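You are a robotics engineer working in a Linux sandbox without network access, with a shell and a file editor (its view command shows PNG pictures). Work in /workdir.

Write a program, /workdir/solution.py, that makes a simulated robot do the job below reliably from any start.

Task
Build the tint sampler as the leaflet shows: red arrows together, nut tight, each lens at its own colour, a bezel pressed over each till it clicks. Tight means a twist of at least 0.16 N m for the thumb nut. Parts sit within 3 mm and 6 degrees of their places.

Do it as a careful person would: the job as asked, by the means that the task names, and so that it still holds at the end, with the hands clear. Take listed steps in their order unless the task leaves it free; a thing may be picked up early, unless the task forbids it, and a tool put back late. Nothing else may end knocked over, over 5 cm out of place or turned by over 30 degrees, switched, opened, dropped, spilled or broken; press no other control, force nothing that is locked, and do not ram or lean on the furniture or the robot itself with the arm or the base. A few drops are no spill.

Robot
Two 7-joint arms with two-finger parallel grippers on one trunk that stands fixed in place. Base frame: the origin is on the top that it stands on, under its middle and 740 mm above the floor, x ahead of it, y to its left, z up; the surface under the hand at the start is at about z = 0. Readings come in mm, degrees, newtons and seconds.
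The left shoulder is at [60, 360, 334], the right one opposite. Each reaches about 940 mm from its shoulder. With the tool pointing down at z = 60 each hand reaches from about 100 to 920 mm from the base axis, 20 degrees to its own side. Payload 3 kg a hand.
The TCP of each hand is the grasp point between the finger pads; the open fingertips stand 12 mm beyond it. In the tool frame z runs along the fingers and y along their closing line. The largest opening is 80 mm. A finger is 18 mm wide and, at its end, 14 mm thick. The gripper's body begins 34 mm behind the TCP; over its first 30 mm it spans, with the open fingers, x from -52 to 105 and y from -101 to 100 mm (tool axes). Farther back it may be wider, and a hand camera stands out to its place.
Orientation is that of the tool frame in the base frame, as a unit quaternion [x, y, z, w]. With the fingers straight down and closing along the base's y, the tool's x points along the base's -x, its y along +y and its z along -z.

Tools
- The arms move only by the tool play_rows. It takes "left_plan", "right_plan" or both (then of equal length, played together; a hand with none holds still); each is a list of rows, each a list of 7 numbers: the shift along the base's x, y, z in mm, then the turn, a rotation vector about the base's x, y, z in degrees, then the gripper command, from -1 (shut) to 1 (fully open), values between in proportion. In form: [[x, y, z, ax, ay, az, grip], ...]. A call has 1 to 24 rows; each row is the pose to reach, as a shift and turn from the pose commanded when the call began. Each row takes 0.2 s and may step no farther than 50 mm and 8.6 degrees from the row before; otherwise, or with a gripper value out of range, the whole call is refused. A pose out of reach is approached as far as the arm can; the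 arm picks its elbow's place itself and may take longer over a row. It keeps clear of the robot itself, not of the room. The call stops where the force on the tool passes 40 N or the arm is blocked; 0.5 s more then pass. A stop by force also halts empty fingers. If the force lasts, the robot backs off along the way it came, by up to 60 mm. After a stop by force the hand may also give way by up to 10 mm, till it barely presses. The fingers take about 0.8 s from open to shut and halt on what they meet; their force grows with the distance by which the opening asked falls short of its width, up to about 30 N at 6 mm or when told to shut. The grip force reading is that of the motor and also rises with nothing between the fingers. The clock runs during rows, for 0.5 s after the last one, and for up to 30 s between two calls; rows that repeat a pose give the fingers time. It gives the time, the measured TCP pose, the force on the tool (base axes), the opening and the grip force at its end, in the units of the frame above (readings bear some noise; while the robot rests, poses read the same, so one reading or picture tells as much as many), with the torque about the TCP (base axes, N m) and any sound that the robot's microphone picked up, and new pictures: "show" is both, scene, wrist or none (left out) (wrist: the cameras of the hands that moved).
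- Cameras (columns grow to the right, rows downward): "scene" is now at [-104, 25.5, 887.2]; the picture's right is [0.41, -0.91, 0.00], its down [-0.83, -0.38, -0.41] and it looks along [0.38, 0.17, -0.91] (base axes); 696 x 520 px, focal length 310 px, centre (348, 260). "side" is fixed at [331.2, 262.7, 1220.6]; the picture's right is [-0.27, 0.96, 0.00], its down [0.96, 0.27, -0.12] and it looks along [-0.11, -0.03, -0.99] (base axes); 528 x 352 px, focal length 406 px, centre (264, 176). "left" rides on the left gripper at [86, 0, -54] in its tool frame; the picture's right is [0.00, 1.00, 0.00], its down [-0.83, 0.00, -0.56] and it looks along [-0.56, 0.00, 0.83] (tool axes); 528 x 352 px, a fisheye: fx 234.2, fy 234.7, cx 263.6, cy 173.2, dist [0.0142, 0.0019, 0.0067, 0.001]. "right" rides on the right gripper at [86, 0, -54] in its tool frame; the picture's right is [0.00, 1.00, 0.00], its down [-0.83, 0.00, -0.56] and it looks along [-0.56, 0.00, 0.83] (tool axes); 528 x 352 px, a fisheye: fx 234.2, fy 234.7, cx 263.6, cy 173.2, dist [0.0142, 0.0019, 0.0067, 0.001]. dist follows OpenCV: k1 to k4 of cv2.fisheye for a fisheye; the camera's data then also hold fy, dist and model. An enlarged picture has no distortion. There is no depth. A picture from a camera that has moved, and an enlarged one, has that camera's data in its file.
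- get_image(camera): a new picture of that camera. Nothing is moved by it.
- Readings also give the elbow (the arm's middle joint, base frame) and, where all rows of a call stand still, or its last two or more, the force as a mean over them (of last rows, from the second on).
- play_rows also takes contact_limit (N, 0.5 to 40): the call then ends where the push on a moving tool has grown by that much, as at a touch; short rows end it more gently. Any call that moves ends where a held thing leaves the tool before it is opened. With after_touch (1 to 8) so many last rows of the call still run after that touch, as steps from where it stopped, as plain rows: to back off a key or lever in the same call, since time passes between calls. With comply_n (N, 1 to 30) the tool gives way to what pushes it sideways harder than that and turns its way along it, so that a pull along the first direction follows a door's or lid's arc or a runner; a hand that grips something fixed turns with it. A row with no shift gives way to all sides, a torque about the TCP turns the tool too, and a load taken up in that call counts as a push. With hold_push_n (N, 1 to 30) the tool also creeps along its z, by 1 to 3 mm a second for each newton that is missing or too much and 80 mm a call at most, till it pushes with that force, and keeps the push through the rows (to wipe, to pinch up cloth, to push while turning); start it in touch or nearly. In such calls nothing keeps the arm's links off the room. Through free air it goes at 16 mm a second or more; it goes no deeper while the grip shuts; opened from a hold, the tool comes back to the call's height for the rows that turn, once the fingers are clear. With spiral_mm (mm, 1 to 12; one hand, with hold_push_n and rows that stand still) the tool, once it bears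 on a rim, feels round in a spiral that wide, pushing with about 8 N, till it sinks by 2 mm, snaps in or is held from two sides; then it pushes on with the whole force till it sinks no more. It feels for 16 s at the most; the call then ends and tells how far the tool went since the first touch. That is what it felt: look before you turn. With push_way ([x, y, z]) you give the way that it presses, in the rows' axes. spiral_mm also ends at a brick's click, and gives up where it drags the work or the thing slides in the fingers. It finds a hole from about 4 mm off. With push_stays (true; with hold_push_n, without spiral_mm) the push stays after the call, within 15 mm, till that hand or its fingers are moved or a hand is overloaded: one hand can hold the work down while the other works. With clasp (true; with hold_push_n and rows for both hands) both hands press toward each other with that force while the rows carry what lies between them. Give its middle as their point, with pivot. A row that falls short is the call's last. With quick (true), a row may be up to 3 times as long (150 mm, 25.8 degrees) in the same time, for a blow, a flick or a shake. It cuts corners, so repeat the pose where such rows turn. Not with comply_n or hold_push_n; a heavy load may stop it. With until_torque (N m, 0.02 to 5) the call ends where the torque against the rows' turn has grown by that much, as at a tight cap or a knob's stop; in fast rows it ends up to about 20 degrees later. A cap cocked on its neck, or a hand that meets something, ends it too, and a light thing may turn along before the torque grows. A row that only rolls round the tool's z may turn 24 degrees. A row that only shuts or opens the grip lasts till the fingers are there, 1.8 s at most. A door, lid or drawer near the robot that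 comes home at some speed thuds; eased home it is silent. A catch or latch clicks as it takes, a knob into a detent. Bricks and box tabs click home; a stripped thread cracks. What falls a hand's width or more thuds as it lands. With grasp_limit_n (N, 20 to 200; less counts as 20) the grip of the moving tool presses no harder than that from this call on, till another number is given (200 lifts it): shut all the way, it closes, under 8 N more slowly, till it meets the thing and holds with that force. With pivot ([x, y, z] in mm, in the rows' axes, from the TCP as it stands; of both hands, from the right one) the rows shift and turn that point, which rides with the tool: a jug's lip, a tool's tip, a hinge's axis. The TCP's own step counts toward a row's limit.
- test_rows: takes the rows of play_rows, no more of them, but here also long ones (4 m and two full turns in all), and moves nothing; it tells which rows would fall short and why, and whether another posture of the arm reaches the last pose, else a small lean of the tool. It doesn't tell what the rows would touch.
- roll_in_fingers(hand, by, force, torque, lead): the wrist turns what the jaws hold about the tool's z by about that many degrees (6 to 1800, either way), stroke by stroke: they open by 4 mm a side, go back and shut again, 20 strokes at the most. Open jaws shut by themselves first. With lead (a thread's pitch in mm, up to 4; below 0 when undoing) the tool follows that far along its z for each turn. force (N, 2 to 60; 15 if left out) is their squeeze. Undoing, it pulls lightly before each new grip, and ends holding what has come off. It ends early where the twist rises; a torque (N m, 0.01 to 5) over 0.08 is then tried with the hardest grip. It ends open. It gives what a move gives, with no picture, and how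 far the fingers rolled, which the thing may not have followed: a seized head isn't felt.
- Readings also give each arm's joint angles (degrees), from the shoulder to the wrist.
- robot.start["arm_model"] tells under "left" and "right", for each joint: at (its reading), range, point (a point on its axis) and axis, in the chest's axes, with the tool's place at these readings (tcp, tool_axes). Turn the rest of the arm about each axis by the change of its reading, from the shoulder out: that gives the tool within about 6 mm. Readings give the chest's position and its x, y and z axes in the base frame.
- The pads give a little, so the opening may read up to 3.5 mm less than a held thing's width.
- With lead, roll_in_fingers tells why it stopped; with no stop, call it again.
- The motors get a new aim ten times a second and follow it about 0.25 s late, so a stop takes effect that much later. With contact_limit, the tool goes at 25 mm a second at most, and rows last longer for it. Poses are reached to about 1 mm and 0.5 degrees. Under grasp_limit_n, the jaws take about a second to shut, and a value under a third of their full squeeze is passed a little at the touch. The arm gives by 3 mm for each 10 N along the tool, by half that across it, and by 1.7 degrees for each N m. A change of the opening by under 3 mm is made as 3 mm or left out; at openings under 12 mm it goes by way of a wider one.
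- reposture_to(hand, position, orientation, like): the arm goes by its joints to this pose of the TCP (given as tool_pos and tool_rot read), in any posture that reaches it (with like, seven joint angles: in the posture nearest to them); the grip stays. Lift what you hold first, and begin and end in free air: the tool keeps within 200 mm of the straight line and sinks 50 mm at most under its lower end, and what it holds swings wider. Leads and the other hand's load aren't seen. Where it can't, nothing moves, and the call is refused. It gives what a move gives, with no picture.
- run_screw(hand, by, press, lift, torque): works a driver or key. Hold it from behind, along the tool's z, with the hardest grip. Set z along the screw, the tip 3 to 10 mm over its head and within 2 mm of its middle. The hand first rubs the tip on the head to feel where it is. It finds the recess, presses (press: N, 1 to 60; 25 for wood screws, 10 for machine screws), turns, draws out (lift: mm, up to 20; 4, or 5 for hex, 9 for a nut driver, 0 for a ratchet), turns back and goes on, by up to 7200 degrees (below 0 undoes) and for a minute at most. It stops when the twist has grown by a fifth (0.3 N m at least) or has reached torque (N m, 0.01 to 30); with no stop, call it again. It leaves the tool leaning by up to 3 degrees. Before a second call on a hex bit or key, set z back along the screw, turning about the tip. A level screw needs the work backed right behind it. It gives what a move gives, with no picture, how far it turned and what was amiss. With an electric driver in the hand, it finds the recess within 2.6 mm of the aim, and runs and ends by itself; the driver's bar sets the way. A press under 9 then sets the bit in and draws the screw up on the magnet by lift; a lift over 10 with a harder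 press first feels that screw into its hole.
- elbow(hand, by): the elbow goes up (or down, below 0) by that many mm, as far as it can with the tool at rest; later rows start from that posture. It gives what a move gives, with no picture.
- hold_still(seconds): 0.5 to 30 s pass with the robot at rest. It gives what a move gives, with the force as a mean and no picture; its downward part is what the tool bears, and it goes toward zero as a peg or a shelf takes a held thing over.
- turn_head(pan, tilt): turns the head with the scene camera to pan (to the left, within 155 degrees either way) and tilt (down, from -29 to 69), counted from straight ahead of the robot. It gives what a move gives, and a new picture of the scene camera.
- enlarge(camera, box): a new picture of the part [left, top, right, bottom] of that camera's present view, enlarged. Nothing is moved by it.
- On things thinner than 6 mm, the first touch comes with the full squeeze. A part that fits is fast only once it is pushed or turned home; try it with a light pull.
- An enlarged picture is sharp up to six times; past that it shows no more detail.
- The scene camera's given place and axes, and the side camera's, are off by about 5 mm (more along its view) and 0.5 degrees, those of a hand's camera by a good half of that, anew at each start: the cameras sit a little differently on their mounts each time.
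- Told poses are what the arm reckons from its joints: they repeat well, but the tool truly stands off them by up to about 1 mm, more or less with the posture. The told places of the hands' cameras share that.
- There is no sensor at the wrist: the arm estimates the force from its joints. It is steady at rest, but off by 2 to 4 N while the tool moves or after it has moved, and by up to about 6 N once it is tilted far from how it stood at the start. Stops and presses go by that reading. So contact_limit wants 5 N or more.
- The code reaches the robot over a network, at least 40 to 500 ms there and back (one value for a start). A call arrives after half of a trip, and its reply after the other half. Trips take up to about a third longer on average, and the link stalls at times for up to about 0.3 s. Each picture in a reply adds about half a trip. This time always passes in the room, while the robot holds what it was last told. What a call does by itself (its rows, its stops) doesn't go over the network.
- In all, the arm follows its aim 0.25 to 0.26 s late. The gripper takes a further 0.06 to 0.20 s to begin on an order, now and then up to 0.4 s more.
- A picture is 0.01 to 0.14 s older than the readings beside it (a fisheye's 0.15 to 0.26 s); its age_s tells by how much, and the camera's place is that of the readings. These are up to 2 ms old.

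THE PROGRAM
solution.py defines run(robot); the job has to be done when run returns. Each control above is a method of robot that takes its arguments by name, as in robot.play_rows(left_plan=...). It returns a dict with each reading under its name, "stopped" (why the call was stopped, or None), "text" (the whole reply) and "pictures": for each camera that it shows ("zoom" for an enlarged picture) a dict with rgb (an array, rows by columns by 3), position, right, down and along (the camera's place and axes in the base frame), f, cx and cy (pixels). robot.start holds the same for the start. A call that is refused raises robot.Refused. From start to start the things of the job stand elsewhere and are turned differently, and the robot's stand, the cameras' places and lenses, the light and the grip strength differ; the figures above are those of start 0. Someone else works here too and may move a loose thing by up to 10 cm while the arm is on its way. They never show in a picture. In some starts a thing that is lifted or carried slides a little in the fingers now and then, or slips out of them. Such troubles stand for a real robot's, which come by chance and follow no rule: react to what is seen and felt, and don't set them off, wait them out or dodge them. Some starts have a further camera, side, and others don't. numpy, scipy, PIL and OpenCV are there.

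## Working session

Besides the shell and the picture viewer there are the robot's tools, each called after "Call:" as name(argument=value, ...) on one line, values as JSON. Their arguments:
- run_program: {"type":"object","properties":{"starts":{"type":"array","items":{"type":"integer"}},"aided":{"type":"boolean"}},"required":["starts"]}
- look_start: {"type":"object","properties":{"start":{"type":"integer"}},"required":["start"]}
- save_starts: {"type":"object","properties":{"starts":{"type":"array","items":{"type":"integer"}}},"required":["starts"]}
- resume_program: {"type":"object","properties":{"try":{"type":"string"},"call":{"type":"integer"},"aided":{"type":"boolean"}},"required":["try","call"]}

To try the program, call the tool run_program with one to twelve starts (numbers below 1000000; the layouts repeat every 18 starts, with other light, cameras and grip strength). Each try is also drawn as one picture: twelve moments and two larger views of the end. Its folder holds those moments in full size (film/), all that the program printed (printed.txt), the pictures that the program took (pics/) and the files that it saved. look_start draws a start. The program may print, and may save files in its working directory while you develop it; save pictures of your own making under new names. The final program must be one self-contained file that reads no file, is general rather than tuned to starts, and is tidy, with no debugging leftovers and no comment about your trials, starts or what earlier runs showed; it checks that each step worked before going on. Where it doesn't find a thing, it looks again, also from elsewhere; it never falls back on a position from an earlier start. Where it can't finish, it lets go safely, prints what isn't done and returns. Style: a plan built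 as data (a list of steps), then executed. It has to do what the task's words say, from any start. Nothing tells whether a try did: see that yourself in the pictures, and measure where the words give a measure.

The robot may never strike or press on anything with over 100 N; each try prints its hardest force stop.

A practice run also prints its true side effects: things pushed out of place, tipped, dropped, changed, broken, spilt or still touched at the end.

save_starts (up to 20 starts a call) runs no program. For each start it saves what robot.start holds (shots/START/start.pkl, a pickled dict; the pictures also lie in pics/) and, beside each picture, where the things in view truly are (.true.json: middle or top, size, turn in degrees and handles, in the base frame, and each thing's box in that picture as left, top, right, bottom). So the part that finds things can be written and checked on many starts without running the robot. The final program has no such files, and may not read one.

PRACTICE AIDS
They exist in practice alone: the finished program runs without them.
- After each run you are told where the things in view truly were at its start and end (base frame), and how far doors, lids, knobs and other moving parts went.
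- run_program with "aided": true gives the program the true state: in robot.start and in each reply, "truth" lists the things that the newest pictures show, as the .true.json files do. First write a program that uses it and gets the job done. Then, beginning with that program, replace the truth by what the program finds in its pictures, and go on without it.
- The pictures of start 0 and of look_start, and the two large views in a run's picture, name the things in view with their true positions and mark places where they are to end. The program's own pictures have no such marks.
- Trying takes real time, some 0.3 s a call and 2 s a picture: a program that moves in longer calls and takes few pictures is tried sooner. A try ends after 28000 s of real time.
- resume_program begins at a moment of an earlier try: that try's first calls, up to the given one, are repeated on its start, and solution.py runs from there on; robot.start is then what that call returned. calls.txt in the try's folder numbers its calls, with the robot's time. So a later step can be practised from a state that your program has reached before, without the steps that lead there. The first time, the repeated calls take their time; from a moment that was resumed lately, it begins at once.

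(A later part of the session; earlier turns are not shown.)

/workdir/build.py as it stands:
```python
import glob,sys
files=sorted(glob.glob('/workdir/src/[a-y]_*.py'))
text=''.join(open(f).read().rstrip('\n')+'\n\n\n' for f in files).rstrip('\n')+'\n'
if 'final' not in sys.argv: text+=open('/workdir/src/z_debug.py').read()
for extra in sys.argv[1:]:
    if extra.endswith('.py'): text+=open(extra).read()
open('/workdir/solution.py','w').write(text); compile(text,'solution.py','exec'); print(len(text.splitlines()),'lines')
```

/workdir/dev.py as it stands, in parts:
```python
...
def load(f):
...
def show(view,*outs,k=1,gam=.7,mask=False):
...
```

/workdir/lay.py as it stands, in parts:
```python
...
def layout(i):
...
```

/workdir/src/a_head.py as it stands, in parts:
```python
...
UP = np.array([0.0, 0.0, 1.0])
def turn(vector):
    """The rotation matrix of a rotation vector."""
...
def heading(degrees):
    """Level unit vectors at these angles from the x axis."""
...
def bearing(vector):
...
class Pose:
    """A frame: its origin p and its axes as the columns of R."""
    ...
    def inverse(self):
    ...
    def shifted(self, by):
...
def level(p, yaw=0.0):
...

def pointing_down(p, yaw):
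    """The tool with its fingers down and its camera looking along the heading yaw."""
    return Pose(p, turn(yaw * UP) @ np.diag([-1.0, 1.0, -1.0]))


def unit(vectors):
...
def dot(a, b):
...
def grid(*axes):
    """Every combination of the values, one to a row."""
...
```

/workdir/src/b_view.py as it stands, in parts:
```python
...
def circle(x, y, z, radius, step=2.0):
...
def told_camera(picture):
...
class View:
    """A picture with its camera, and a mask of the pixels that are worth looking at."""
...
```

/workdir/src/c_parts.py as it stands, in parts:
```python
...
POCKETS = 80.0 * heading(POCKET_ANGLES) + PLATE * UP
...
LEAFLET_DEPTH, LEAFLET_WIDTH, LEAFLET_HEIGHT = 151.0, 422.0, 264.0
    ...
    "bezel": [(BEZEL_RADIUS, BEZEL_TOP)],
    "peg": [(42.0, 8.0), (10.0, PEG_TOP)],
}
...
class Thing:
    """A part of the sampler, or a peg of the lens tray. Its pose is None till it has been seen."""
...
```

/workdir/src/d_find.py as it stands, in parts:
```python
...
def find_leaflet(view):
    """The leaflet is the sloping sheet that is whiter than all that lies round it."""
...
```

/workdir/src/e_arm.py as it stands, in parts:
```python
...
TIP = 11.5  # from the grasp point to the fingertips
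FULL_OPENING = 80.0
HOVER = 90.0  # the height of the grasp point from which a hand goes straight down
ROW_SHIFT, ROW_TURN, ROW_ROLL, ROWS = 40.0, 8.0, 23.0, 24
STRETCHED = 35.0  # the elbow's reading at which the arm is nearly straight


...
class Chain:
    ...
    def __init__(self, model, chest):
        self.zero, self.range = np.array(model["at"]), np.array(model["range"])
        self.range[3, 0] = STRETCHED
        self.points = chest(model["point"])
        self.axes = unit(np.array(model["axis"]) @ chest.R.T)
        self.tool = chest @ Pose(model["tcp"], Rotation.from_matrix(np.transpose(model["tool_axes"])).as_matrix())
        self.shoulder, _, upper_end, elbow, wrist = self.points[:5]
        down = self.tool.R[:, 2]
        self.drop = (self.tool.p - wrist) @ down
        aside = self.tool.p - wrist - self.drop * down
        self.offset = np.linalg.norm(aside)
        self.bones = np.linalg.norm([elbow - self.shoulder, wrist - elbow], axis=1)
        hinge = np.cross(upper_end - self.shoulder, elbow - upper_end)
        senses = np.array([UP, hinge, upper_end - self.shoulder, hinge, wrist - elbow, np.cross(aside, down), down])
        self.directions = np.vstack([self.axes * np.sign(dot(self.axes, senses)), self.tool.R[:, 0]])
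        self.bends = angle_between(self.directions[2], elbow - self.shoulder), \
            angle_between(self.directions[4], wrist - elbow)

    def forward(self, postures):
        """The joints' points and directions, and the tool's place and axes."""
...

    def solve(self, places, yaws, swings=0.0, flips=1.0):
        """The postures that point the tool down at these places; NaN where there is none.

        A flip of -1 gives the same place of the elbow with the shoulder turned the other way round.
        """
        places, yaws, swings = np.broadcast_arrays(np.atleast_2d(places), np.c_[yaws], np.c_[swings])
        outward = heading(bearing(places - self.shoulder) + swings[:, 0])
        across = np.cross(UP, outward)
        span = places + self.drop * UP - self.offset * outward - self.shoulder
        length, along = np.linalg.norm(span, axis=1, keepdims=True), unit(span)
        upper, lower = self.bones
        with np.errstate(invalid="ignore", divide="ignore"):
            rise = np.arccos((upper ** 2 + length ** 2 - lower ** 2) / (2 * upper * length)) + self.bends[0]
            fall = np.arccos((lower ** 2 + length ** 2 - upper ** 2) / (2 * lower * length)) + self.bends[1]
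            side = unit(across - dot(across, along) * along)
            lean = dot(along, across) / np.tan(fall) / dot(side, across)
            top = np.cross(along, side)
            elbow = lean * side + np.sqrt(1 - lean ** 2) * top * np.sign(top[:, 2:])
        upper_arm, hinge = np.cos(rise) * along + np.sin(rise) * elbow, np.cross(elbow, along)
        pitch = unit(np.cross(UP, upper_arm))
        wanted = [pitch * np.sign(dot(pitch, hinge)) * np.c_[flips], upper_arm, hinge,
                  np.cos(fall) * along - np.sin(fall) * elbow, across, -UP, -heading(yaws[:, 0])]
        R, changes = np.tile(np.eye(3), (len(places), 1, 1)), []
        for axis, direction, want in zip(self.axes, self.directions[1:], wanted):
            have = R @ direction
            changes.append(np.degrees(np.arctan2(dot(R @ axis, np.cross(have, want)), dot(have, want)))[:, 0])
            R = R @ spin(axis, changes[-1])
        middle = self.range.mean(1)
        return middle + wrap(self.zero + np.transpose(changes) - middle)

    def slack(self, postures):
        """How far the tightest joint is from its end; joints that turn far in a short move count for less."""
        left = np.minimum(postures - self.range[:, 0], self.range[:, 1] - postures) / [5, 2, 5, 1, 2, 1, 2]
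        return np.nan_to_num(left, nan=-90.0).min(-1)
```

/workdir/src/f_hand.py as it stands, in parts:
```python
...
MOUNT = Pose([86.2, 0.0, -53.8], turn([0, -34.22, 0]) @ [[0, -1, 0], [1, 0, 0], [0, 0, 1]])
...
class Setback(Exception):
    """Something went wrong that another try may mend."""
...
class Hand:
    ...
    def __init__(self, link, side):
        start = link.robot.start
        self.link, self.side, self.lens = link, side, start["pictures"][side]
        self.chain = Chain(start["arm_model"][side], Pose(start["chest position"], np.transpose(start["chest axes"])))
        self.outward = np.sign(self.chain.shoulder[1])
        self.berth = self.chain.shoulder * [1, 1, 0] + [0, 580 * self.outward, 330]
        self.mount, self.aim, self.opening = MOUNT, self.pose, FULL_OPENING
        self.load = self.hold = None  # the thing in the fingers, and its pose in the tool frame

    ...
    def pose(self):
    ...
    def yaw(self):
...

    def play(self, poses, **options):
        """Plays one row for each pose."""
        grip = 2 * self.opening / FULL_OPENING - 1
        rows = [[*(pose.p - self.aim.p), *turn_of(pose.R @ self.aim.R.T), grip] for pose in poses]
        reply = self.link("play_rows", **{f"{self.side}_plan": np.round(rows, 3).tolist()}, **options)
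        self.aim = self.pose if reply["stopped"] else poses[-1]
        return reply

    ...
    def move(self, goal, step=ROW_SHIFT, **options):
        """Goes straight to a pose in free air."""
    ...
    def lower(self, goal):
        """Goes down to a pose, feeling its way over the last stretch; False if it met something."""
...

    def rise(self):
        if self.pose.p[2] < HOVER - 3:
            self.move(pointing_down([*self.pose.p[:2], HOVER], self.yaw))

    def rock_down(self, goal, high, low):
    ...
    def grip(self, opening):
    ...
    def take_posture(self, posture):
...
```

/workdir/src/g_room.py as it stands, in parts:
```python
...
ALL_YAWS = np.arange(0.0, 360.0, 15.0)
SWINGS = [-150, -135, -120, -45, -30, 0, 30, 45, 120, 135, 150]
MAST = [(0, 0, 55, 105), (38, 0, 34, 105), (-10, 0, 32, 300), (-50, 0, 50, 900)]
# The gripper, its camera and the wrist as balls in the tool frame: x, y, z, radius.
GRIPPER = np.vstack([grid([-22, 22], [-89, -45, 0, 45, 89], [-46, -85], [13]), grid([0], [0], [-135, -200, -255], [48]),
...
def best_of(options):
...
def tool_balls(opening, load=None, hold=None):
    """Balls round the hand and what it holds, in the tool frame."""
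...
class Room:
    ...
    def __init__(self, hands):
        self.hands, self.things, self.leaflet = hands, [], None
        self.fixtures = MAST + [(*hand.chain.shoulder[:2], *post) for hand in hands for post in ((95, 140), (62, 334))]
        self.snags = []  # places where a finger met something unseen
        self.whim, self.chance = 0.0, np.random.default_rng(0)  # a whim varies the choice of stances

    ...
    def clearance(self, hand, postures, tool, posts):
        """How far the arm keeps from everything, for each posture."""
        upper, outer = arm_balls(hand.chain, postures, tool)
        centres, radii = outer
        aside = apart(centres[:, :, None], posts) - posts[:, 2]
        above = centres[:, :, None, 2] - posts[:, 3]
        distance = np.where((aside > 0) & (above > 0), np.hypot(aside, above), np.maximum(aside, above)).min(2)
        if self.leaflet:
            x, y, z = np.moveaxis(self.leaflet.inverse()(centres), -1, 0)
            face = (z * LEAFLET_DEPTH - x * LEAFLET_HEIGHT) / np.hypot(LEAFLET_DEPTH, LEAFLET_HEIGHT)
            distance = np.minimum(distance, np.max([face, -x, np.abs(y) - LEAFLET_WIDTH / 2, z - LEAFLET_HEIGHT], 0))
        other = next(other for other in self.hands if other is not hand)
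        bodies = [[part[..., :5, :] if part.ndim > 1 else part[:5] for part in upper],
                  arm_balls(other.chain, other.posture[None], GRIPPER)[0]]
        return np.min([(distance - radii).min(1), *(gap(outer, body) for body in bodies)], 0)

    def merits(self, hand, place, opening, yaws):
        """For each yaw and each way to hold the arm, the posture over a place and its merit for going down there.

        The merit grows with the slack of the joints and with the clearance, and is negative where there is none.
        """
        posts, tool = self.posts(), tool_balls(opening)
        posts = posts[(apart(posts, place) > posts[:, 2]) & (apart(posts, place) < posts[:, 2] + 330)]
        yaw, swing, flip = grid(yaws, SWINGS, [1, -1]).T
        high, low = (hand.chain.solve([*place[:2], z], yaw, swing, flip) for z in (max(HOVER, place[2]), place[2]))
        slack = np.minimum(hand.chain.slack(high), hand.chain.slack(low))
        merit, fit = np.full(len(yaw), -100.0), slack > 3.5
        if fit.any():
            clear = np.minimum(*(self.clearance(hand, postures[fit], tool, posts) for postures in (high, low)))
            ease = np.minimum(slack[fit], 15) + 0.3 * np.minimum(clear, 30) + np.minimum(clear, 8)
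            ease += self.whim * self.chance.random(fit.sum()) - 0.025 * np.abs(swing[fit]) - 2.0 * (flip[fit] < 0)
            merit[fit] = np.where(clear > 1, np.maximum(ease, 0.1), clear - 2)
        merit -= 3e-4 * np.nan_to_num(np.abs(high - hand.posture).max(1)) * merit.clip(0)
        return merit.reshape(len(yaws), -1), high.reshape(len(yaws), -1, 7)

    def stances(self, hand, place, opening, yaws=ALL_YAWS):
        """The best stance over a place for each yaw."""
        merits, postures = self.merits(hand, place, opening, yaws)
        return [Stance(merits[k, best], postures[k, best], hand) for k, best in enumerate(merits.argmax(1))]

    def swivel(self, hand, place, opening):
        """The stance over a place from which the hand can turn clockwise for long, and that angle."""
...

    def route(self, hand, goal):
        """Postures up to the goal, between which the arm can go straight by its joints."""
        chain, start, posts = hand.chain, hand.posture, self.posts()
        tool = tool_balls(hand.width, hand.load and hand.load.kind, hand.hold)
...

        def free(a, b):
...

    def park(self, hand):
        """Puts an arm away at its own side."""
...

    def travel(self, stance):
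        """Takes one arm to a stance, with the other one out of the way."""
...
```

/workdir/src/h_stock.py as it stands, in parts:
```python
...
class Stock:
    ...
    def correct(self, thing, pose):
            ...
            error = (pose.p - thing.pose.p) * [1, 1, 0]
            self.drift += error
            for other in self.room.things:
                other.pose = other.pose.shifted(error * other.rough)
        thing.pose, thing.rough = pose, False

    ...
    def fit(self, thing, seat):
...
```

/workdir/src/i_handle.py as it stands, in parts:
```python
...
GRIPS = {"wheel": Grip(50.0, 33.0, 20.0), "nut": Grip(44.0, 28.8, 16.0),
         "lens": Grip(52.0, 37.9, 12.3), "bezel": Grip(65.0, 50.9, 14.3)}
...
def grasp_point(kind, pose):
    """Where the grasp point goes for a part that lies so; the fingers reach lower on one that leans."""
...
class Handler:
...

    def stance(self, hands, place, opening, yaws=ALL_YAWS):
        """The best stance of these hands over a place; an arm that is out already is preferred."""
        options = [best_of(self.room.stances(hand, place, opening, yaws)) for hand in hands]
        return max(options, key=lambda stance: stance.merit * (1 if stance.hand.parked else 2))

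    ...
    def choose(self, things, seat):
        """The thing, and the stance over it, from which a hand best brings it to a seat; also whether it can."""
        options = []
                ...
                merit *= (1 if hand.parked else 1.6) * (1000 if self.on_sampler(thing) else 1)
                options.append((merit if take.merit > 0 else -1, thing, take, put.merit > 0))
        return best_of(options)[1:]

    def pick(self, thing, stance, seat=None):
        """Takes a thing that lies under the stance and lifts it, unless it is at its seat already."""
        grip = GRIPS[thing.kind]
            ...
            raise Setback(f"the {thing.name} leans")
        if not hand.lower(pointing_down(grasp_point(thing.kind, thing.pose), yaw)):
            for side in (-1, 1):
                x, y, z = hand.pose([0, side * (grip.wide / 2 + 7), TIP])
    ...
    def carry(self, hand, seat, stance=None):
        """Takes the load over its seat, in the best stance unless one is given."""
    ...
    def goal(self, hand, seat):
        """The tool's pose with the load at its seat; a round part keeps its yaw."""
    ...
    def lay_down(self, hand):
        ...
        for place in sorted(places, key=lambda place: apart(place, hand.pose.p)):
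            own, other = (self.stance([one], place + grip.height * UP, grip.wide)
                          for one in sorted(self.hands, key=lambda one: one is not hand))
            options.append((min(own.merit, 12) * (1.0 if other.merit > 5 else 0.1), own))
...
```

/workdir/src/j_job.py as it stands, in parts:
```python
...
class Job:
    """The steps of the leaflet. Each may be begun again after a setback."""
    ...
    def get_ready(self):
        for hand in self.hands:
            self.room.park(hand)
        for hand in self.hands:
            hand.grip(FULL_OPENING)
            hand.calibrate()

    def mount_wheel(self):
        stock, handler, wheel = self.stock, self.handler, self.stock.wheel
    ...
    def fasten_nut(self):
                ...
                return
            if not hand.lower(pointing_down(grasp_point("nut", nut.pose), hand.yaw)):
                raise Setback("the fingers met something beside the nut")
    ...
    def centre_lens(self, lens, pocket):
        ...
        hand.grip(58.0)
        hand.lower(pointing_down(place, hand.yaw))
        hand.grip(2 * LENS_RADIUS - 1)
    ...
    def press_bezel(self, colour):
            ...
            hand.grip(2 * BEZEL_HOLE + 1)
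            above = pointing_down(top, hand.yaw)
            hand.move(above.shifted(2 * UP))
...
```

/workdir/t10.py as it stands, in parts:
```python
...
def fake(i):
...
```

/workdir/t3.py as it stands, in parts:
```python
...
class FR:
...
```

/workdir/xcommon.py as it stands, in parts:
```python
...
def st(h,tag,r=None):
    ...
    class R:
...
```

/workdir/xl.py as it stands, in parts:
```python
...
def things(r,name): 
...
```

```bash
cd /workdir && cat > t15.py <<'E'
from t10 import *
job=fake(2); room=job.room; room.leaflet=level([2000,0,0]); room.things=[]
fx=np.array(room.fixtures,float)
for p in ([74,219,14],[197,-349,14],[-1,-491,14],[174,-458,32],[69,-214,14],[135,227,14],[59,-188,14],[114,-211,14],[232,-325,32],[38,-153,14]):
  for h in job.hands:
    c=h.chain; yaw,sw,fl=grid(ALL_YAWS,range(-165,166,15),[1,-1]).T
    hi,lo=(c.solve([*p[:2],z],yaw,sw,fl) for z in (p[2]+50,p[2]))
    sl=np.minimum(c.slack(hi),c.slack(lo)); ok=sl>1
    if not ok.any(): print(p,h.side,'out of reach'); continue
    cl=np.minimum(*(room.clearance(h,q[ok],tool_balls(65),fx) for q in(hi,lo)))
    k=np.argsort(-np.minimum(cl,3*sl[ok]))[:3]
    print(p,h.side,' | '.join('y%d s%d f%d sl%.0f cl%.0f'%(yaw[ok][j],sw[ok][j],fl[ok][j],sl[ok][j],cl[j]) for j in k),hi[ok][k[0]].round())
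E
python t15.py
```

```text
[74, 219, 14] left y120 s-135 f1 sl2 cl-2 | y120 s135 f1 sl2 cl-2 | y75 s135 f1 sl2 cl-3 [ 116.    4.  -48.  172. -151.   -6.  -21.]
[74, 219, 14] right y120 s30 f1 sl22 cl-2 | y120 s15 f1 sl18 cl-2 | y120 s0 f1 sl15 cl-2 [ 44.  42.  44. 117. -46.  40.  -1.]
[197, -349, 14] left y180 s15 f-1 sl2 cl-31 | y165 s15 f-1 sl2 cl-31 | y195 s15 f-1 sl2 cl-31 [ -80.  -55.  152.   81.   29.   51. -116.]
[197, -349, 14] right y210 s135 f1 sl1 cl-6 | y210 s-135 f1 sl1 cl-6 | y165 s135 f1 sl1 cl-8 [  39.    3.  -51.  173. -151.   -5.  -70.]
[-1, -491, 14] left out of reach
[-1, -491, 14] right y90 s135 f1 sl2 cl1 | y90 s-135 f1 sl2 cl1 | y90 s150 f1 sl1 cl1 [ -84.    4.  -47.  172. -151.   -6.  -70.]
[174, -458, 32] left out of reach
[174, -458, 32] right y180 s-135 f1 sl2 cl-20 | y180 s135 f1 sl2 cl-20 | y165 s-135 f1 sl2 cl-20 [ 48.  -6. -73. 172. 150. -12.   4.]
[69, -214, 14] left y240 s-30 f-1 sl4 cl3 | y240 s0 f1 sl15 cl3 | y240 s-15 f1 sl18 cl3 [-135.  -41. -136.  118.  -46.   39.   -1.]
[69, -214, 14] right y240 s-135 f1 sl2 cl3 | y240 s135 f1 sl2 cl3 | y240 s-150 f1 sl1 cl3 [ 56.   4.  46. 172. 151.  -6.  72.]
[135, 227, 14] left y135 s-135 f1 sl3 cl6 | y135 s135 f1 sl3 cl6 | y105 s135 f1 sl3 cl6 [  90.    5.  -44.  171. -150.   -7.  -29.]
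[135, 227, 14] right y135 s0 f1 sl16 cl7 | y135 s15 f1 sl20 cl7 | y135 s30 f1 sl24 cl7 [ 83.  32.   0. 117.   0.  31. -52.]
[59, -188, 14] left y255 s-45 f1 sl16 cl26 | y255 s-30 f1 sl22 cl26 | y285 s-45 f1 sl16 cl25 [ 22.  66.  70. 121. -78.  62.  30.]
[59, -188, 14] right y255 s135 f1 sl7 cl26 | y285 s135 f1 sl7 cl25 | y270 s135 f1 sl7 cl24 [ 117.    7.  -41.  167. -148.   -9.  -30.]
[114, -211, 14] left y225 s0 f1 sl16 cl15 | y225 s-30 f1 sl23 cl15 | y225 s-15 f1 sl19 cl15 [ 85.  30.  -0. 121.   0.  29. -50.]
[114, -211, 14] right y225 s-135 f1 sl4 cl15 | y225 s135 f1 sl4 cl15 | y270 s135 f1 sl4 cl13 [ 42.   5.  43. 170. 150.  -7.  70.]
[232, -325, 32] left y180 s0 f1 sl18 cl7 | y195 s0 f1 sl18 cl7 | y165 s0 f1 sl18 cl7 [  76.   46.   -0.   88.    0.   46. -104.]
[232, -325, 32] right y225 s135 f1 sl7 cl12 | y210 s135 f1 sl7 cl12 | y195 s135 f1 sl7 cl12 [  80.    7.  -82.  167. -148.  -14.  -79.]
[38, -153, 14] left y60 s-45 f1 sl20 cl20 | y135 s-45 f1 sl20 cl20 | y240 s-45 f1 sl20 cl20 [  24.   55.   66.  128.  -72.   52. -163.]
[38, -153, 14] right y135 s120 f1 sl6 cl31 | y150 s120 f1 sl6 cl20 | y240 s120 f1 sl6 cl26 [ 132.   12.  -51.  164. -134.  -13.   81.]
```

```bash
cd /workdir && python - <<'E'
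def sub(p,*pairs):
    s=open(p).read()
    for a,b in pairs:
        assert s.count(a)==1,(p,a,s.count(a)); s=s.replace(a,b)
    open(p,'w').write(s)
sub('src/a_head.py',('''def pointing_down(p, yaw):
    """The tool with its fingers down and its camera looking along the heading yaw."""
    return Pose(p, turn(yaw * UP) @ np.diag([-1.0, 1.0, -1.0]))
''','''def tool_axes(yaws, lean=0.0):
    """The tool with its fingers down and its camera looking along a heading; it leans toward the camera."""
    return turn(np.multiply.outer(yaws, UP)) @ turn([0, -lean, 0]) @ np.diag([-1.0, 1.0, -1.0])
'''))
sub('src/e_arm.py',
('''STRETCHED = 35.0  # the elbow's reading at which the arm is nearly straight
''','''STRETCHED, FOLDED = 35.0, 172.0  # the elbow's readings at which the arm is nearly straight and nearly shut
'''),
("        self.range[3, 0] = STRETCHED\n","        self.range[3] = STRETCHED, FOLDED\n"),
("def solve(self, places, yaws, swings=0.0, flips=1.0):","def solve(self, places, yaws, swings=0.0, flips=1.0, lean=0.0):"),
('''        outward = heading(bearing(places - self.shoulder) + swings[:, 0])
        across = np.cross(UP, outward)
        span = places + self.drop * UP - self.offset * outward - self.shoulder
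''','''        tool = tool_axes(yaws[:, 0], lean)
        down = tool[:, :, 2]
        flange = places - self.drop * down - self.shoulder
        across = unit(np.cross(heading(bearing(flange) + swings[:, 0]), down))
        span = flange - self.offset * np.cross(down, across)
'''),
('''            lean = dot(along, across) / np.tan(fall) / dot(side, across)
            top = np.cross(along, side)
            elbow = lean * side + np.sqrt(1 - lean ** 2) * top * np.sign(top[:, 2:])
''','''            out = dot(along, across) / np.tan(fall) / dot(side, across)
            top = np.cross(along, side)
            elbow = out * side + np.sqrt(1 - out ** 2) * top * np.sign(top[:, 2:])
'''),
("across, -UP, -heading(yaws[:, 0])]","across, down, tool[:, :, 0]]"),
('''        """How far the tightest joint is from its end; joints that turn far in a short move count for less."""
        left = np.minimum(postures - self.range[:, 0], self.range[:, 1] - postures) / [5, 2, 5, 1, 2, 1, 2]
        return np.nan_to_num(left, nan=-90.0).min(-1)
''','''        """How far the tightest joint is from its end; joints that turn far in a short move count for less.

        With the elbow out to one side, the forearm meets the shoulder before the elbow is shut.
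        """
        above, below = postures - self.range[:, 0], self.range[:, 1] - postures
        below[:, 3] = 2 * (below[:, 3] - 7 * np.sin(np.radians(postures[:, 2])) ** 4)
        return np.nan_to_num(np.minimum(above, below) / [5, 2, 5, 1, 2, 1, 2], nan=-90.0).min(1)
'''))
sub('src/f_hand.py',
('''        self.mount, self.aim, self.opening = MOUNT, self.pose, FULL_OPENING
''','''        self.mount, self.aim, self.opening, self.lean = MOUNT, self.pose, FULL_OPENING, 0.0
'''),
('''    def play(self, poses, **options):''','''    def at(self, place):
        """The tool at a place, turned as it is now."""
        return Pose(place, tool_axes(self.yaw, self.lean))

    def play(self, poses, **options):'''),
('''    def rise(self):
        if self.pose.p[2] < HOVER - 3:
            self.move(pointing_down([*self.pose.p[:2], HOVER], self.yaw))
''','''    def rise(self, height=HOVER):
        if self.pose.p[2] < height - 3:
            self.move(self.at([*self.pose.p[:2], height]))
'''),
('''        self.aim = self.pose
        if reply["stopped"] or''','''        self.aim, self.lean = self.pose, Pose(place[0], axes[0]).tilt
        if reply["stopped"] or'''))
sub('src/g_room.py',
('''MAST = [(0, 0, 55, 105), (38, 0, 34, 105), (-10, 0, 32, 300), (-50, 0, 50, 900)]
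''','''LEAN = 20.0  # so far the tool leans to reach a part that lies close to a pedestal
# The head's mast and an arm's pedestal as posts: x, y, radius, top.
MAST = [(0, 0, 55, 105), (38, 0, 34, 105), (-10, 0, 32, 300), (-50, 0, 50, 900)]
PEDESTAL = np.array([(-18, 0, 95, 60), (-10, 0, 82, 140), (-80, 0, 85, 140), (0, 0, 62, 334)])
'''),
('''        self.fixtures = MAST + [(*hand.chain.shoulder[:2], *post) for hand in hands for post in ((95, 140), (62, 334))]
''','''        self.fixtures = MAST + [post + [*hand.chain.shoulder[:2], 0, 0] for hand in hands for post in PEDESTAL]
        self.failures = []  # the postures at both ends of each move that an arm did not make
'''),
('''            distance = np.minimum(distance, np.max([face, -x, np.abs(y) - LEAFLET_WIDTH / 2, z - LEAFLET_HEIGHT], 0))
''','''            outside = np.max([face, -x, np.abs(y) - LEAFLET_WIDTH / 2, z - LEAFLET_HEIGHT], 0)
            distance = np.minimum(distance, outside - 8)
'''),
('''    def merits(self, hand, place, opening, yaws):''','''    def failed(self, hand, goals, start=None):
        """How often an arm has failed to get to postures like these, or to get there from one like the start."""
        def like(these, that):
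            return np.abs(these - that)[..., :6].max(-1) < 10

        return sum(like(goals, b) * (start is None or like(start, a)) for who, a, b in self.failures if who is hand)

    def merits(self, hand, place, opening, yaws, lean=0.0):'''),
('''        high, low = (hand.chain.solve([*place[:2], z], yaw, swing, flip) for z in (max(HOVER, place[2]), place[2]))
''','''        high, low = (hand.chain.solve([*place[:2], z], yaw, swing, flip, lean) for z in (HOVER, place[2]))
'''),
('''            ease += self.whim * self.chance.random(fit.sum()) - 0.025 * np.abs(swing[fit]) - 2.0 * (flip[fit] < 0)
            merit[fit] = np.where(clear > 1, np.maximum(ease, 0.1), clear - 2)
''','''            ease += self.whim * self.chance.random(fit.sum()) - 0.3 * np.abs(swing[fit]) ** 0.5 - 2.0 * (flip[fit] < 0)
            merit[fit] = np.where(clear > 1, np.maximum(ease, 0.1) * 0.2 ** self.failed(hand, high[fit]), clear - 2)
'''),
('''    def stances(self, hand, place, opening, yaws=ALL_YAWS):
        """The best stance over a place for each yaw."""
        merits, postures = self.merits(hand, place, opening, yaws)
''','''    def stances(self, hand, place, opening, yaws=ALL_YAWS, lean=0.0):
        """The best stance over a place for each yaw."""
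        merits, postures = self.merits(hand, place, opening, yaws, lean)
'''))
s=open('src/g_room.py').read()
a=s.index('    def route(self, hand, goal):'); b=s.index('    def park(self, hand):')
s=s[:a]+'''    def route(self, hand, goal, margin):
        """Postures up to the goal, between which the arm can go straight by its joints; None if there are none."""
        chain, start, posts = hand.chain, hand.posture, self.posts()
        tool = tool_balls(hand.width, hand.load and hand.load.kind, hand.hold)
        at_ends = self.clearance(hand, np.array([start, goal]), tool, posts)

        def free(a, b):
            shares = np.linspace(0, 1, 4 + int(np.abs(b - a).max() / 4))[:, None]
            postures = a + shares * (b - a)
            places = chain.forward(postures)[2]
            strays = np.linalg.norm(places - places[0] - shares * (places[-1] - places[0]), axis=1).max()
            if strays > 160 or places[:, 2].min() < min(places[0, 2], places[-1, 2]) - 35 or self.failed(hand, b, a):
                return False
            from_ends = np.abs(postures[:, None] - [start, goal]).max(2)
            needed = np.minimum((at_ends - 4 + 0.02 * margin * from_ends).min(1), margin)
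            return (self.clearance(hand, postures, tool, posts) > needed).all()

        def length(*postures):
            return np.linalg.norm(np.diff(postures, axis=0), axis=1).sum()

        if free(start, goal):
            return [goal]
        ends = chain.forward(np.array([start, goal]))[2] - chain.shoulder
        share, reach, height, swing = grid(np.linspace(0, 1, 5), [260, 340, 420, 560], [130, 200, 320], SWINGS).T
        places = reach[:, None] * heading(np.interp(share, [0, 1], bearing(ends))) + chain.shoulder * [1, 1, 0]
        vias = chain.solve(places + height[:, None] * UP, 0.0, swing)
        vias[:, 6] = np.interp(share, [0, 1], [start[6], goal[6]])
        vias = vias[(chain.slack(vias) > 3.5) & (self.failed(hand, vias) == 0)]
        vias = sorted(vias[self.clearance(hand, vias, tool, posts) > margin], key=lambda via: length(start, via, goal))
        firsts, lasts = [], []
        for via in vias:
            first, last = free(start, via), free(via, goal)
            if first and last:
                return [via, goal]
            firsts += [via] * int(first)
            lasts += [via] * int(last)
        pairs = sorted(((a, b) for a in firsts[:40] for b in lasts[:40]), key=lambda pair: length(start, *pair, goal))
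        return next(([a, b, goal] for a, b in pairs if free(a, b)), None)

    def go(self, hand, goal):
        """Takes an arm to a posture. A move that fails is kept in mind, and avoided from then on."""
        if np.abs(goal - hand.posture).max() < 0.5:
            return
        route = self.route(hand, goal, 25.0) or self.route(hand, goal, 10.0)
        for posture in route or [goal]:
            self.failures.append((hand, hand.posture, posture))
            if not route:
                raise Setback(f"there is no clear route for the {hand.side} arm")
            hand.take_posture(posture)
            self.failures.pop()

'''+s[b:]
open('src/g_room.py','w').write(s)
sub('src/h_stock.py',('''            self.drift += error
''','''            self.drift += error
            self.room.leaflet = self.room.leaflet.shifted(error)
'''))
sub('src/i_handle.py',
('''    def stance(self, hands, place, opening, yaws=ALL_YAWS):''','''    def stance(self, hands, place, opening, yaws=ALL_YAWS, lean=0.0):'''),
("self.room.stances(hand, place, opening, yaws)) for hand in hands]","self.room.stances(hand, place, opening, yaws, lean)) for hand in hands]"),
('''                options.append((merit if take.merit > 0 else -1, thing, take, put.merit > 0))
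''','''                options.append((merit if take.merit > 0 else -1, thing, take, put.merit > 0))
            if thing.kind != "wheel" and best_of(takes).merit < 15:
                take = best_of(self.room.stances(hand, grasp_point(thing.kind, thing.pose), grip.wide, yaws, LEAN))
                options.append((0.4 * take.merit, thing, take, False))
'''),
('''        if not hand.lower(pointing_down(grasp_point(thing.kind, thing.pose), yaw)):
''','''        x, y, z = grasp_point(thing.kind, thing.pose)
        if not hand.lower(hand.at([x, y, max(z, TIP + 0.5 + 0.14 * hand.lean)])):
'''),
("self.stance([one], place + grip.height * UP, grip.wide)\n","self.stance([one], place + grip.height * UP, grip.wide, lean=one.lean * (one is hand))\n"),
)
sub('src/j_job.py',
("pointing_down(grasp_point(\"nut\", nut.pose), hand.yaw)","hand.at(grasp_point(\"nut\", nut.pose))"),
("hand.lower(pointing_down(place, hand.yaw))","hand.lower(hand.at(place))"),
("above = pointing_down(top, hand.yaw)","above = hand.at(top)"),
('''        for hand in self.hands:
            self.room.park(hand)
        for hand in self.hands:
            hand.grip(FULL_OPENING)
''','''        for hand in self.hands:
            hand.rise(hand.berth[2])
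        for hand in self.hands:
            self.room.park(hand)
        for hand in self.hands:
            hand.grip(FULL_OPENING)
'''))
E
cat > t10.py <<'E'
exec(open('xcommon.py').read())
from lay import layout
from t3 import FR
import time,sys
BZ=json.load(open('bezels.json'))
def fake(i):
    job=Job(FR(i)); job.link.readings=dict(job.link.readings); L=layout(i); st=job.stock
    for h in job.hands:
        def tp(q,h=h):
            r=job.link.readings; r[h.side+'_joint angles']=q; _,_,p,R=h.chain.forward(q[None]); r[h.side+'_tool_pos']=p[0]; r[h.side+'_tool_rot']=Rotation.from_matrix(R[0]).as_quat(); h.n=getattr(h,'n',0)+1; h.lean=h.pose.tilt; h.aim=h.pose
        h.take_posture=tp
        tp(h.chain.solve([*h.pose.p[:2],max(330,h.pose.p[2])],h.yaw)[0])
    for h in job.hands: job.room.park(h)
    pic=job.link.readings['pictures']['scene']; job.room.leaflet=find_leaflet(View(pic,told_camera(pic))).pose
    lv_=lambda r,z:level([r[0],r[1],z],r[3]-90 if len(r)>3 else 0)
    st.foot.pose=lv_(L['foot'][0],0); st.wheel.pose=lv_(L['wheel'][0],0); st.nut.pose=lv_(L['nut'][0],0)
    for t,r in zip(st.lenses.values(),L['lens']): t.pose=lv_(r,20); job.room.things.append(Thing('peg',pose=lv_(r,0)))
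    for t,r in zip(st.bezels,BZ[str(i)]): t.pose=lv_(r,0)
    return job
def one(i):
    job=fake(i); st,H,room=job.stock,job.handler,job.room; out=[]; t0=time.time()
    def do(things,seat):
        thing,take,direct=H.choose(things,seat); h=take.hand; h.n=0; tag='%s%s%.0f'%(thing.kind[0],h.side[0].upper(),take.merit)
        try:
            room.travel(take); h.load=thing; g=grasp_point(thing.kind,thing.pose); h.hold=Pose(g,h.pose.R).inverse()@thing.pose
            job.link.readings[h.side+'_width']=GRIPS[thing.kind].width
            if direct:
                o=room.travel
                def tr(s): out.append(tag+'/%.0f'%s.merit); return o(s)
                room.travel=tr
                try: H.carry(h,seat)
                finally: room.travel=o
                if h.n>3: out[-1]+='(%d)'%h.n
            else: out.append(tag+'/RELAY%s'%thing.pose.p[:2].round()+'lean'*(h.lean>5))
        except Setback as e: out.append(tag+' FAIL[%s %s]'%(thing.pose.p.round(),e))
        h.load=None; thing.pose=seat; return thing
    W=st.foot.pose.shifted(22*UP); do([st.wheel],W); st.fit(st.wheel,Pose([0,0,0]))
    do([st.nut],W.shifted(32*UP))
    for h in job.hands:
        s,span=room.swivel(h,W.p+48*UP,44); out.append('sw%.0f:%d'%(s.merit,span))
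    for k,t in enumerate(st.lenses.values()):
        if t.pose: do([t],W@Pose(POCKETS[k]))
    B=[b for b in st.bezels if b.pose]
    for k in range(len(B)): B.remove(do(B,W@Pose(POCKETS[k])))
    import re
    keep=[o for o in out if not re.fullmatch(r'\w\w(1[5-9]|[23]\d)/(1[5-9]|[23]\d)',o)]
    return '%d %.0fs '%(i,time.time()-t0)+' '.join(keep)
if __name__=='__main__':
    from multiprocessing import Pool
    for r in Pool().imap(one,list(map(int,sys.argv[1:])) or range(18)): print(r)
E
nproc; OMP_NUM_THREADS=1 OPENBLAS_NUM_THREADS=1 python t10.py
```

```text
2
0 5s wL21/22(4) nL31/22(4) sw18:270 sw23:255 lL26/20(4) lL26/16(4) bR32/21(4) bR24/20(4) bR17/20(4) bR18/RELAY[ 240. -279.]lean
1 5s sw24:270 sw24:270 lL26/14(4) bR32/21(4) bR31/20(4) bR22/20(4) bR19/20(5)
2 5s sw20:285 sw23:255 lL26/18(4) lL26/14(4) bR31/20(4) bR32/21(4) bR30/20(4) bR28/21(4) bR28/20(4)
3 5s wL20/24(4) sw21:285 sw23:255 lL26/18(4) lL26/14(4) bR32/21(4) bR23/20(4) bR20/20(4)
4 5s wL18/24(4) sw20:285 sw23:255 lL26/18(4) lL26/14(4) bR32/21(4) bR31/21(4) bR29/20(4) bR19/20(4)
5 4s wL19/31(4) sw23:255 sw24:270 lL26/15(4) bR32/22(4) bR31/22(4) bR27/21(4) bR21/21(4)
6 6s sw20:285 sw23:255 lL26/18(4) lL26/14 bR20/20(4) bR15/20(4) bL28/RELAY[ 197. -350.]lean
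7 4s wL19/31(4) sw24:270 sw24:270 lL26/18(4) bR31/21(4) bR26/21(4) bL29/21(4)
8 7s sw18:270 sw24:270 lR12/27(4) lR16/27(4) lR19/27(4) lR26/RELAY[130.  15.] lL25/RELAY[196.  79.]lean bR31/20(4) bR29/21(4) bR25/21(4) bL29/11(5) bR25/RELAY[-32. 162.]lean bR-2 FAIL[[254. -19.   0.] the right hand has no room there]
9 5s wL31/30(4) sw23:255 sw20:285 lR18/RELAY[ 253. -534.] lR17/13 lR10/RELAY[ 174. -458.]lean lR13/14 lR17/20(4) lL14/RELAY[ 245. -465.]lean bR6/RELAY[  -1. -491.]lean bR31/6 bR31/12(4) bR31/7 bR31/12 bR32/7(4) bR29/12(4) bR17/RELAY[ 327. -476.]
10 6s nL29/20(4) sw17:300 sw23:255 lL26/21(4) lR26/27(4) lR26/28(4) lR26/23(4) bR28/21(4) bR17/20(5) bR27/RELAY[588.  12.]lean
11 7s wL23/27(4) sw22:270 sw24:270 lL26/17(4) lL27/16(4) bR31/23(4) bR28/23(4) bR22/23(4) bR19/23(4) bL20/12(5)
12 6s wL18/19(5) nL31/20(4) sw17:300 sw23:255 lL26/20(4) lL26/18(4) lL26/13 bR31/21(4) bR32/21(4) bR32/21(4) bR28/21(4) bL29/14(4) bL27/11(5)
13 4s wL22/31(4) sw24:270 sw24:270 lL26/18(4) lL26/13 bL31/21(4) bL29/20(4) bR20/20(4)
14 5s sw24:270 sw24:270 lL26/14(4) bR32/21(4) bR32/21(4) bL28/10(4)
15 6s nL27/23(4) sw19:285 sw23:255 lL26/14 lL26/17(4) bR32/21(4) bR31/22(4) bR25/21(4) bR21/21(4) bR21/18(5)
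16 5s sw20:285 sw23:255 lL26/18(4) lL26/14(4) bR31/20(4) bR27/20(4) bR29/21(4) bL29/12(4)
17 5s wL23/31(4) sw24:270 sw24:270 lL26/15(4) bR32/20(4) bR32/21(4) bR24/21(4) bR18/20(4) bL29/RELAY[ 247. -370.]lean bL29/10(4)
```

```bash
cd /workdir && cat > t15.py <<'E'
from t10 import *
ims=[]
for d,i in (('runs/022_start26',8),('runs/022_start27',9)):
    v=lv(d+'/s.pkl'); v.camera=Pose(*v.camera) if isinstance(v.camera,tuple) else v.camera
    job=fake(i); P=job.room.posts()[1:]
    pts=np.vstack([circle(x,y,0,r,6).points for x,y,r,t in P if t<200])
    ims.append(show(v,pts,k=2)[300:1040,200:1200])
cv2.imwrite('v/a.png',np.hstack(ims)); print(layout(8))
E
python t15.py
```

```text
{'foot': array([[248., 257.,  29., -91.]]), 'wheel': array([[178., 681.,  12.,   8.]]), 'lens': array([[ 205.,    8.,   23.,  -95.],
       [ 140.,  -62.,   23.,  -96.],
       [ 200., -125.,   23.,  -90.],
       [ 124.,   76.,   23.,  -86.],
       [ 126., -123.,   23.,  -90.],
       [ 205.,  -61.,   23.,  -85.],
       [ 130.,   15.,   23.,  -90.],
       [ 196.,   79.,   23.,  -99.]]), 'nut': array([[274., 473.,   8.,  99.]]), 'bezel': array([[ 423.,   54.,    5.,  -24.],
       [ 254.,  -19.,    5.,   93.],
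       [ -32.,  162.,    5., -119.],
       [ 288., -110.,    5.,  -87.],
       [ 334.,  -31.,    5.,  -77.]])}
```

View /workdir/v/a.png

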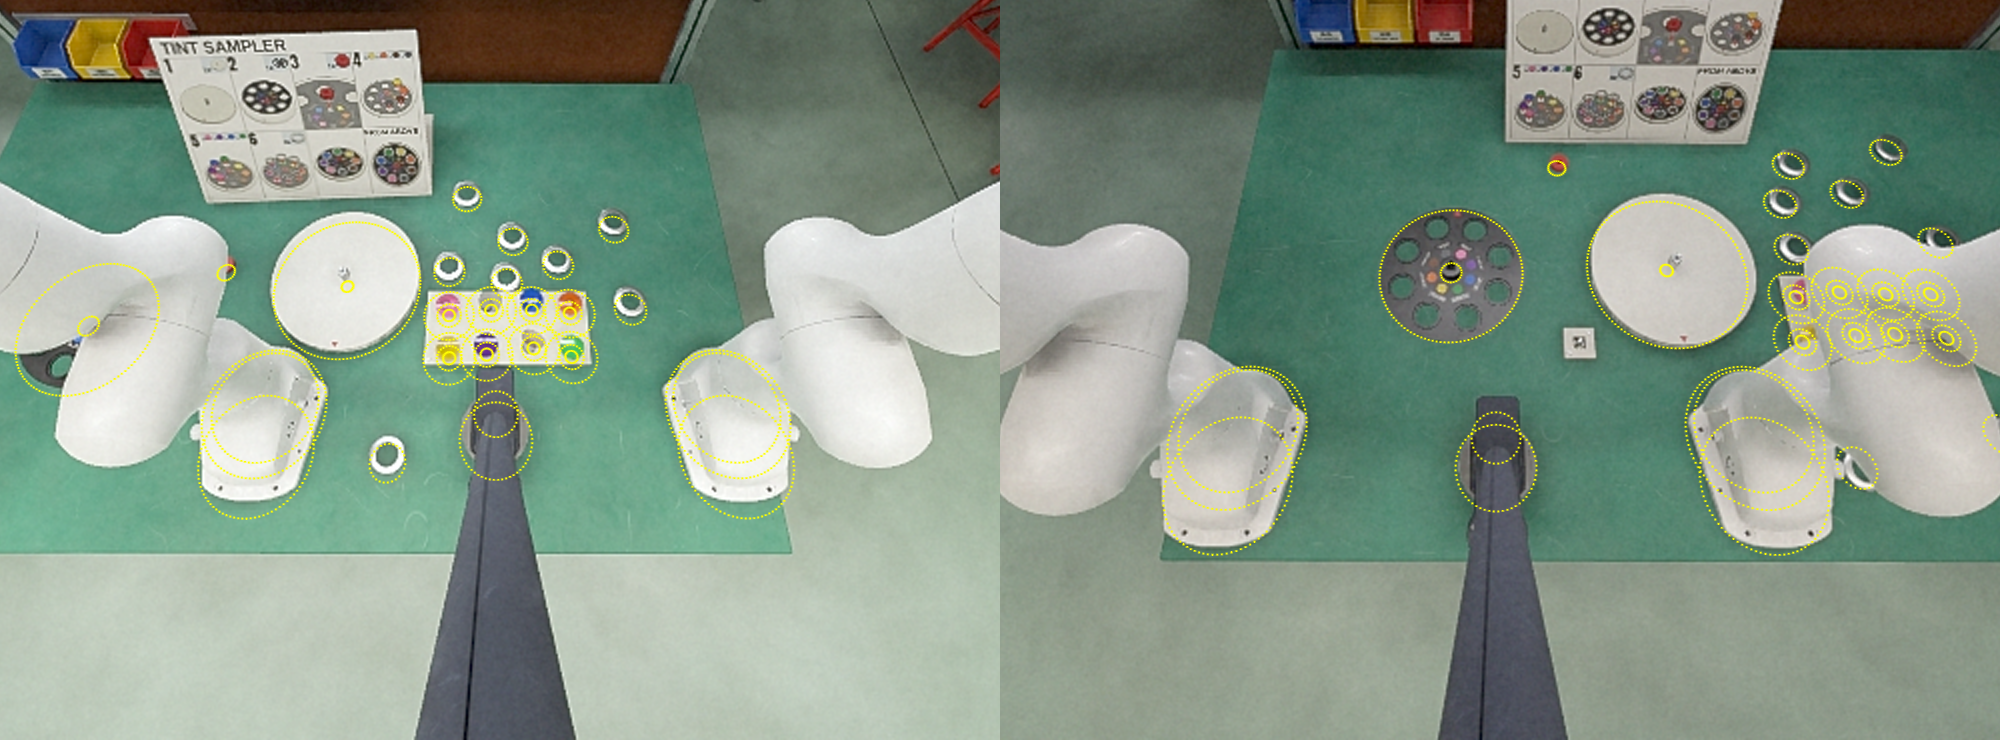

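```bash
cd /workdir && sed -i 's/"peg": \[(42.0, 8.0)/"peg": [(34.0, 8.0)/' src/c_parts.py && python t10.py 8 && python build.py
```

```text
8 8s sw18:270 sw24:270 lR12/27(4) lR17/27(4) lR20/27(4) lR26/RELAY[130.  15.] lL26/RELAY[196.  79.]lean bR31/20(4) bR29/21(4) bR25/21(4) bR25/RELAY[-32. 162.]lean bL28/RELAY[ 206. -228.]lean
1650 lines
```

Call:
run_program(starts=[38])

```text
start 38: the program ran to its end; ended at 532 s after 287 calls; force stops 0; side effects: none; picture: runs/029_start38/film.png
truly, at the start (base frame, mm): sampler foot middle [340.0, 180.0, 29.0], turned -90.0 degrees; lens wheel middle [403.0, 507.0, 12.0], turned 179.0 degrees; tinted lens disc middle [300.0, -85.0, 23.0], turned -90.0 degrees; tinted lens disc middle [227.0, -151.0, 23.0], turned -88.0 degrees; tinted lens disc middle [301.0, -226.0, 23.0], turned -88.0 degrees; tinted lens disc middle [238.0, -11.0, 23.0], turned -113.0 degrees; tinted lens disc middle [227.0, -228.0, 23.0], turned -94.0 degrees; tinted lens disc middle [296.0, -158.0, 23.0], turned -81.0 degrees; tinted lens disc middle [230.0, -85.0, 23.0], turned -99.0 degrees; tinted lens disc middle [300.0, -15.0, 23.0], turned -90.0 degrees; thumb nut middle [455.0, 336.0, 8.0], turned -85.0 degrees; bezel ring middle [399.0, 6.0, 5.0], turned -5.0 degrees; bezel ring middle [129.0, 68.0, 5.0], turned -114.0 degrees; bezel ring middle [401.0, -324.0, 5.0], turned 94.0 degrees; bezel ring middle [399.0, -107.0, 5.0], turned 165.0 degrees; bezel ring middle [490.0, -15.0, 5.0], turned 155.0 degrees
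truly, at the end (base frame, mm): sampler foot middle [339.0, 180.0, 29.0], turned -90.0 degrees; lens wheel middle [340.0, 180.0, 34.0], turned -90.0 degrees; tinted lens disc middle [300.0, -85.0, 23.0], turned -90.0 degrees; tinted lens disc middle [309.0, 107.0, 29.0], turned -103.0 degrees; tinted lens disc middle [370.0, 106.0, 29.0], turned -149.0 degrees; tinted lens disc middle [414.0, 149.0, 29.0], turned -112.0 degrees; tinted lens disc middle [227.0, -228.0, 23.0], turned -94.0 degrees; tinted lens disc middle [296.0, -158.0, 23.0], turned -81.0 degrees; tinted lens disc middle [230.0, -85.0, 23.0], turned -99.0 degrees; tinted lens disc middle [300.0, -15.0, 23.0], turned -90.0 degrees; thumb nut middle [339.0, 180.0, 54.0], turned -57.0 degrees; bezel ring middle [399.0, 6.0, 5.0], turned -5.0 degrees; bezel ring middle [129.0, 68.0, 5.0], turned -114.0 degrees; bezel ring middle [401.0, -324.0, 5.0], turned 94.0 degrees; bezel ring middle [399.0, -107.0, 5.0], turned 165.0 degrees; bezel ring middle [490.0, -15.0, 5.0], turned 155.0 degrees
seat the brown lens: the brown lens is not in its pocket
seat the brown lens: the brown lens lies at its seat
seat the brown lens: the brown lens is not in its pocket
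seat the brown lens: the brown lens lies at its seat
seat the brown lens: the brown lens is not where it was
seat the brown lens: the brown lens leans
seat the brown lens: the fingers met something beside the brown lens
seat the brown lens: the fingers met something beside the brown lens
Not done: seat the brown lens; seat the grey lens; seat the pink lens; seat the purple lens; seat the blue lens; seat the green lens; press a bezel over the yellow lens; press a bezel over the orange lens; press a bezel over the brown lens; press a bezel over the grey lens; press a bezel over the pink lens; press a bezel over the purple lens; press a bezel over the blue lens; press a bezel over the green lens
```

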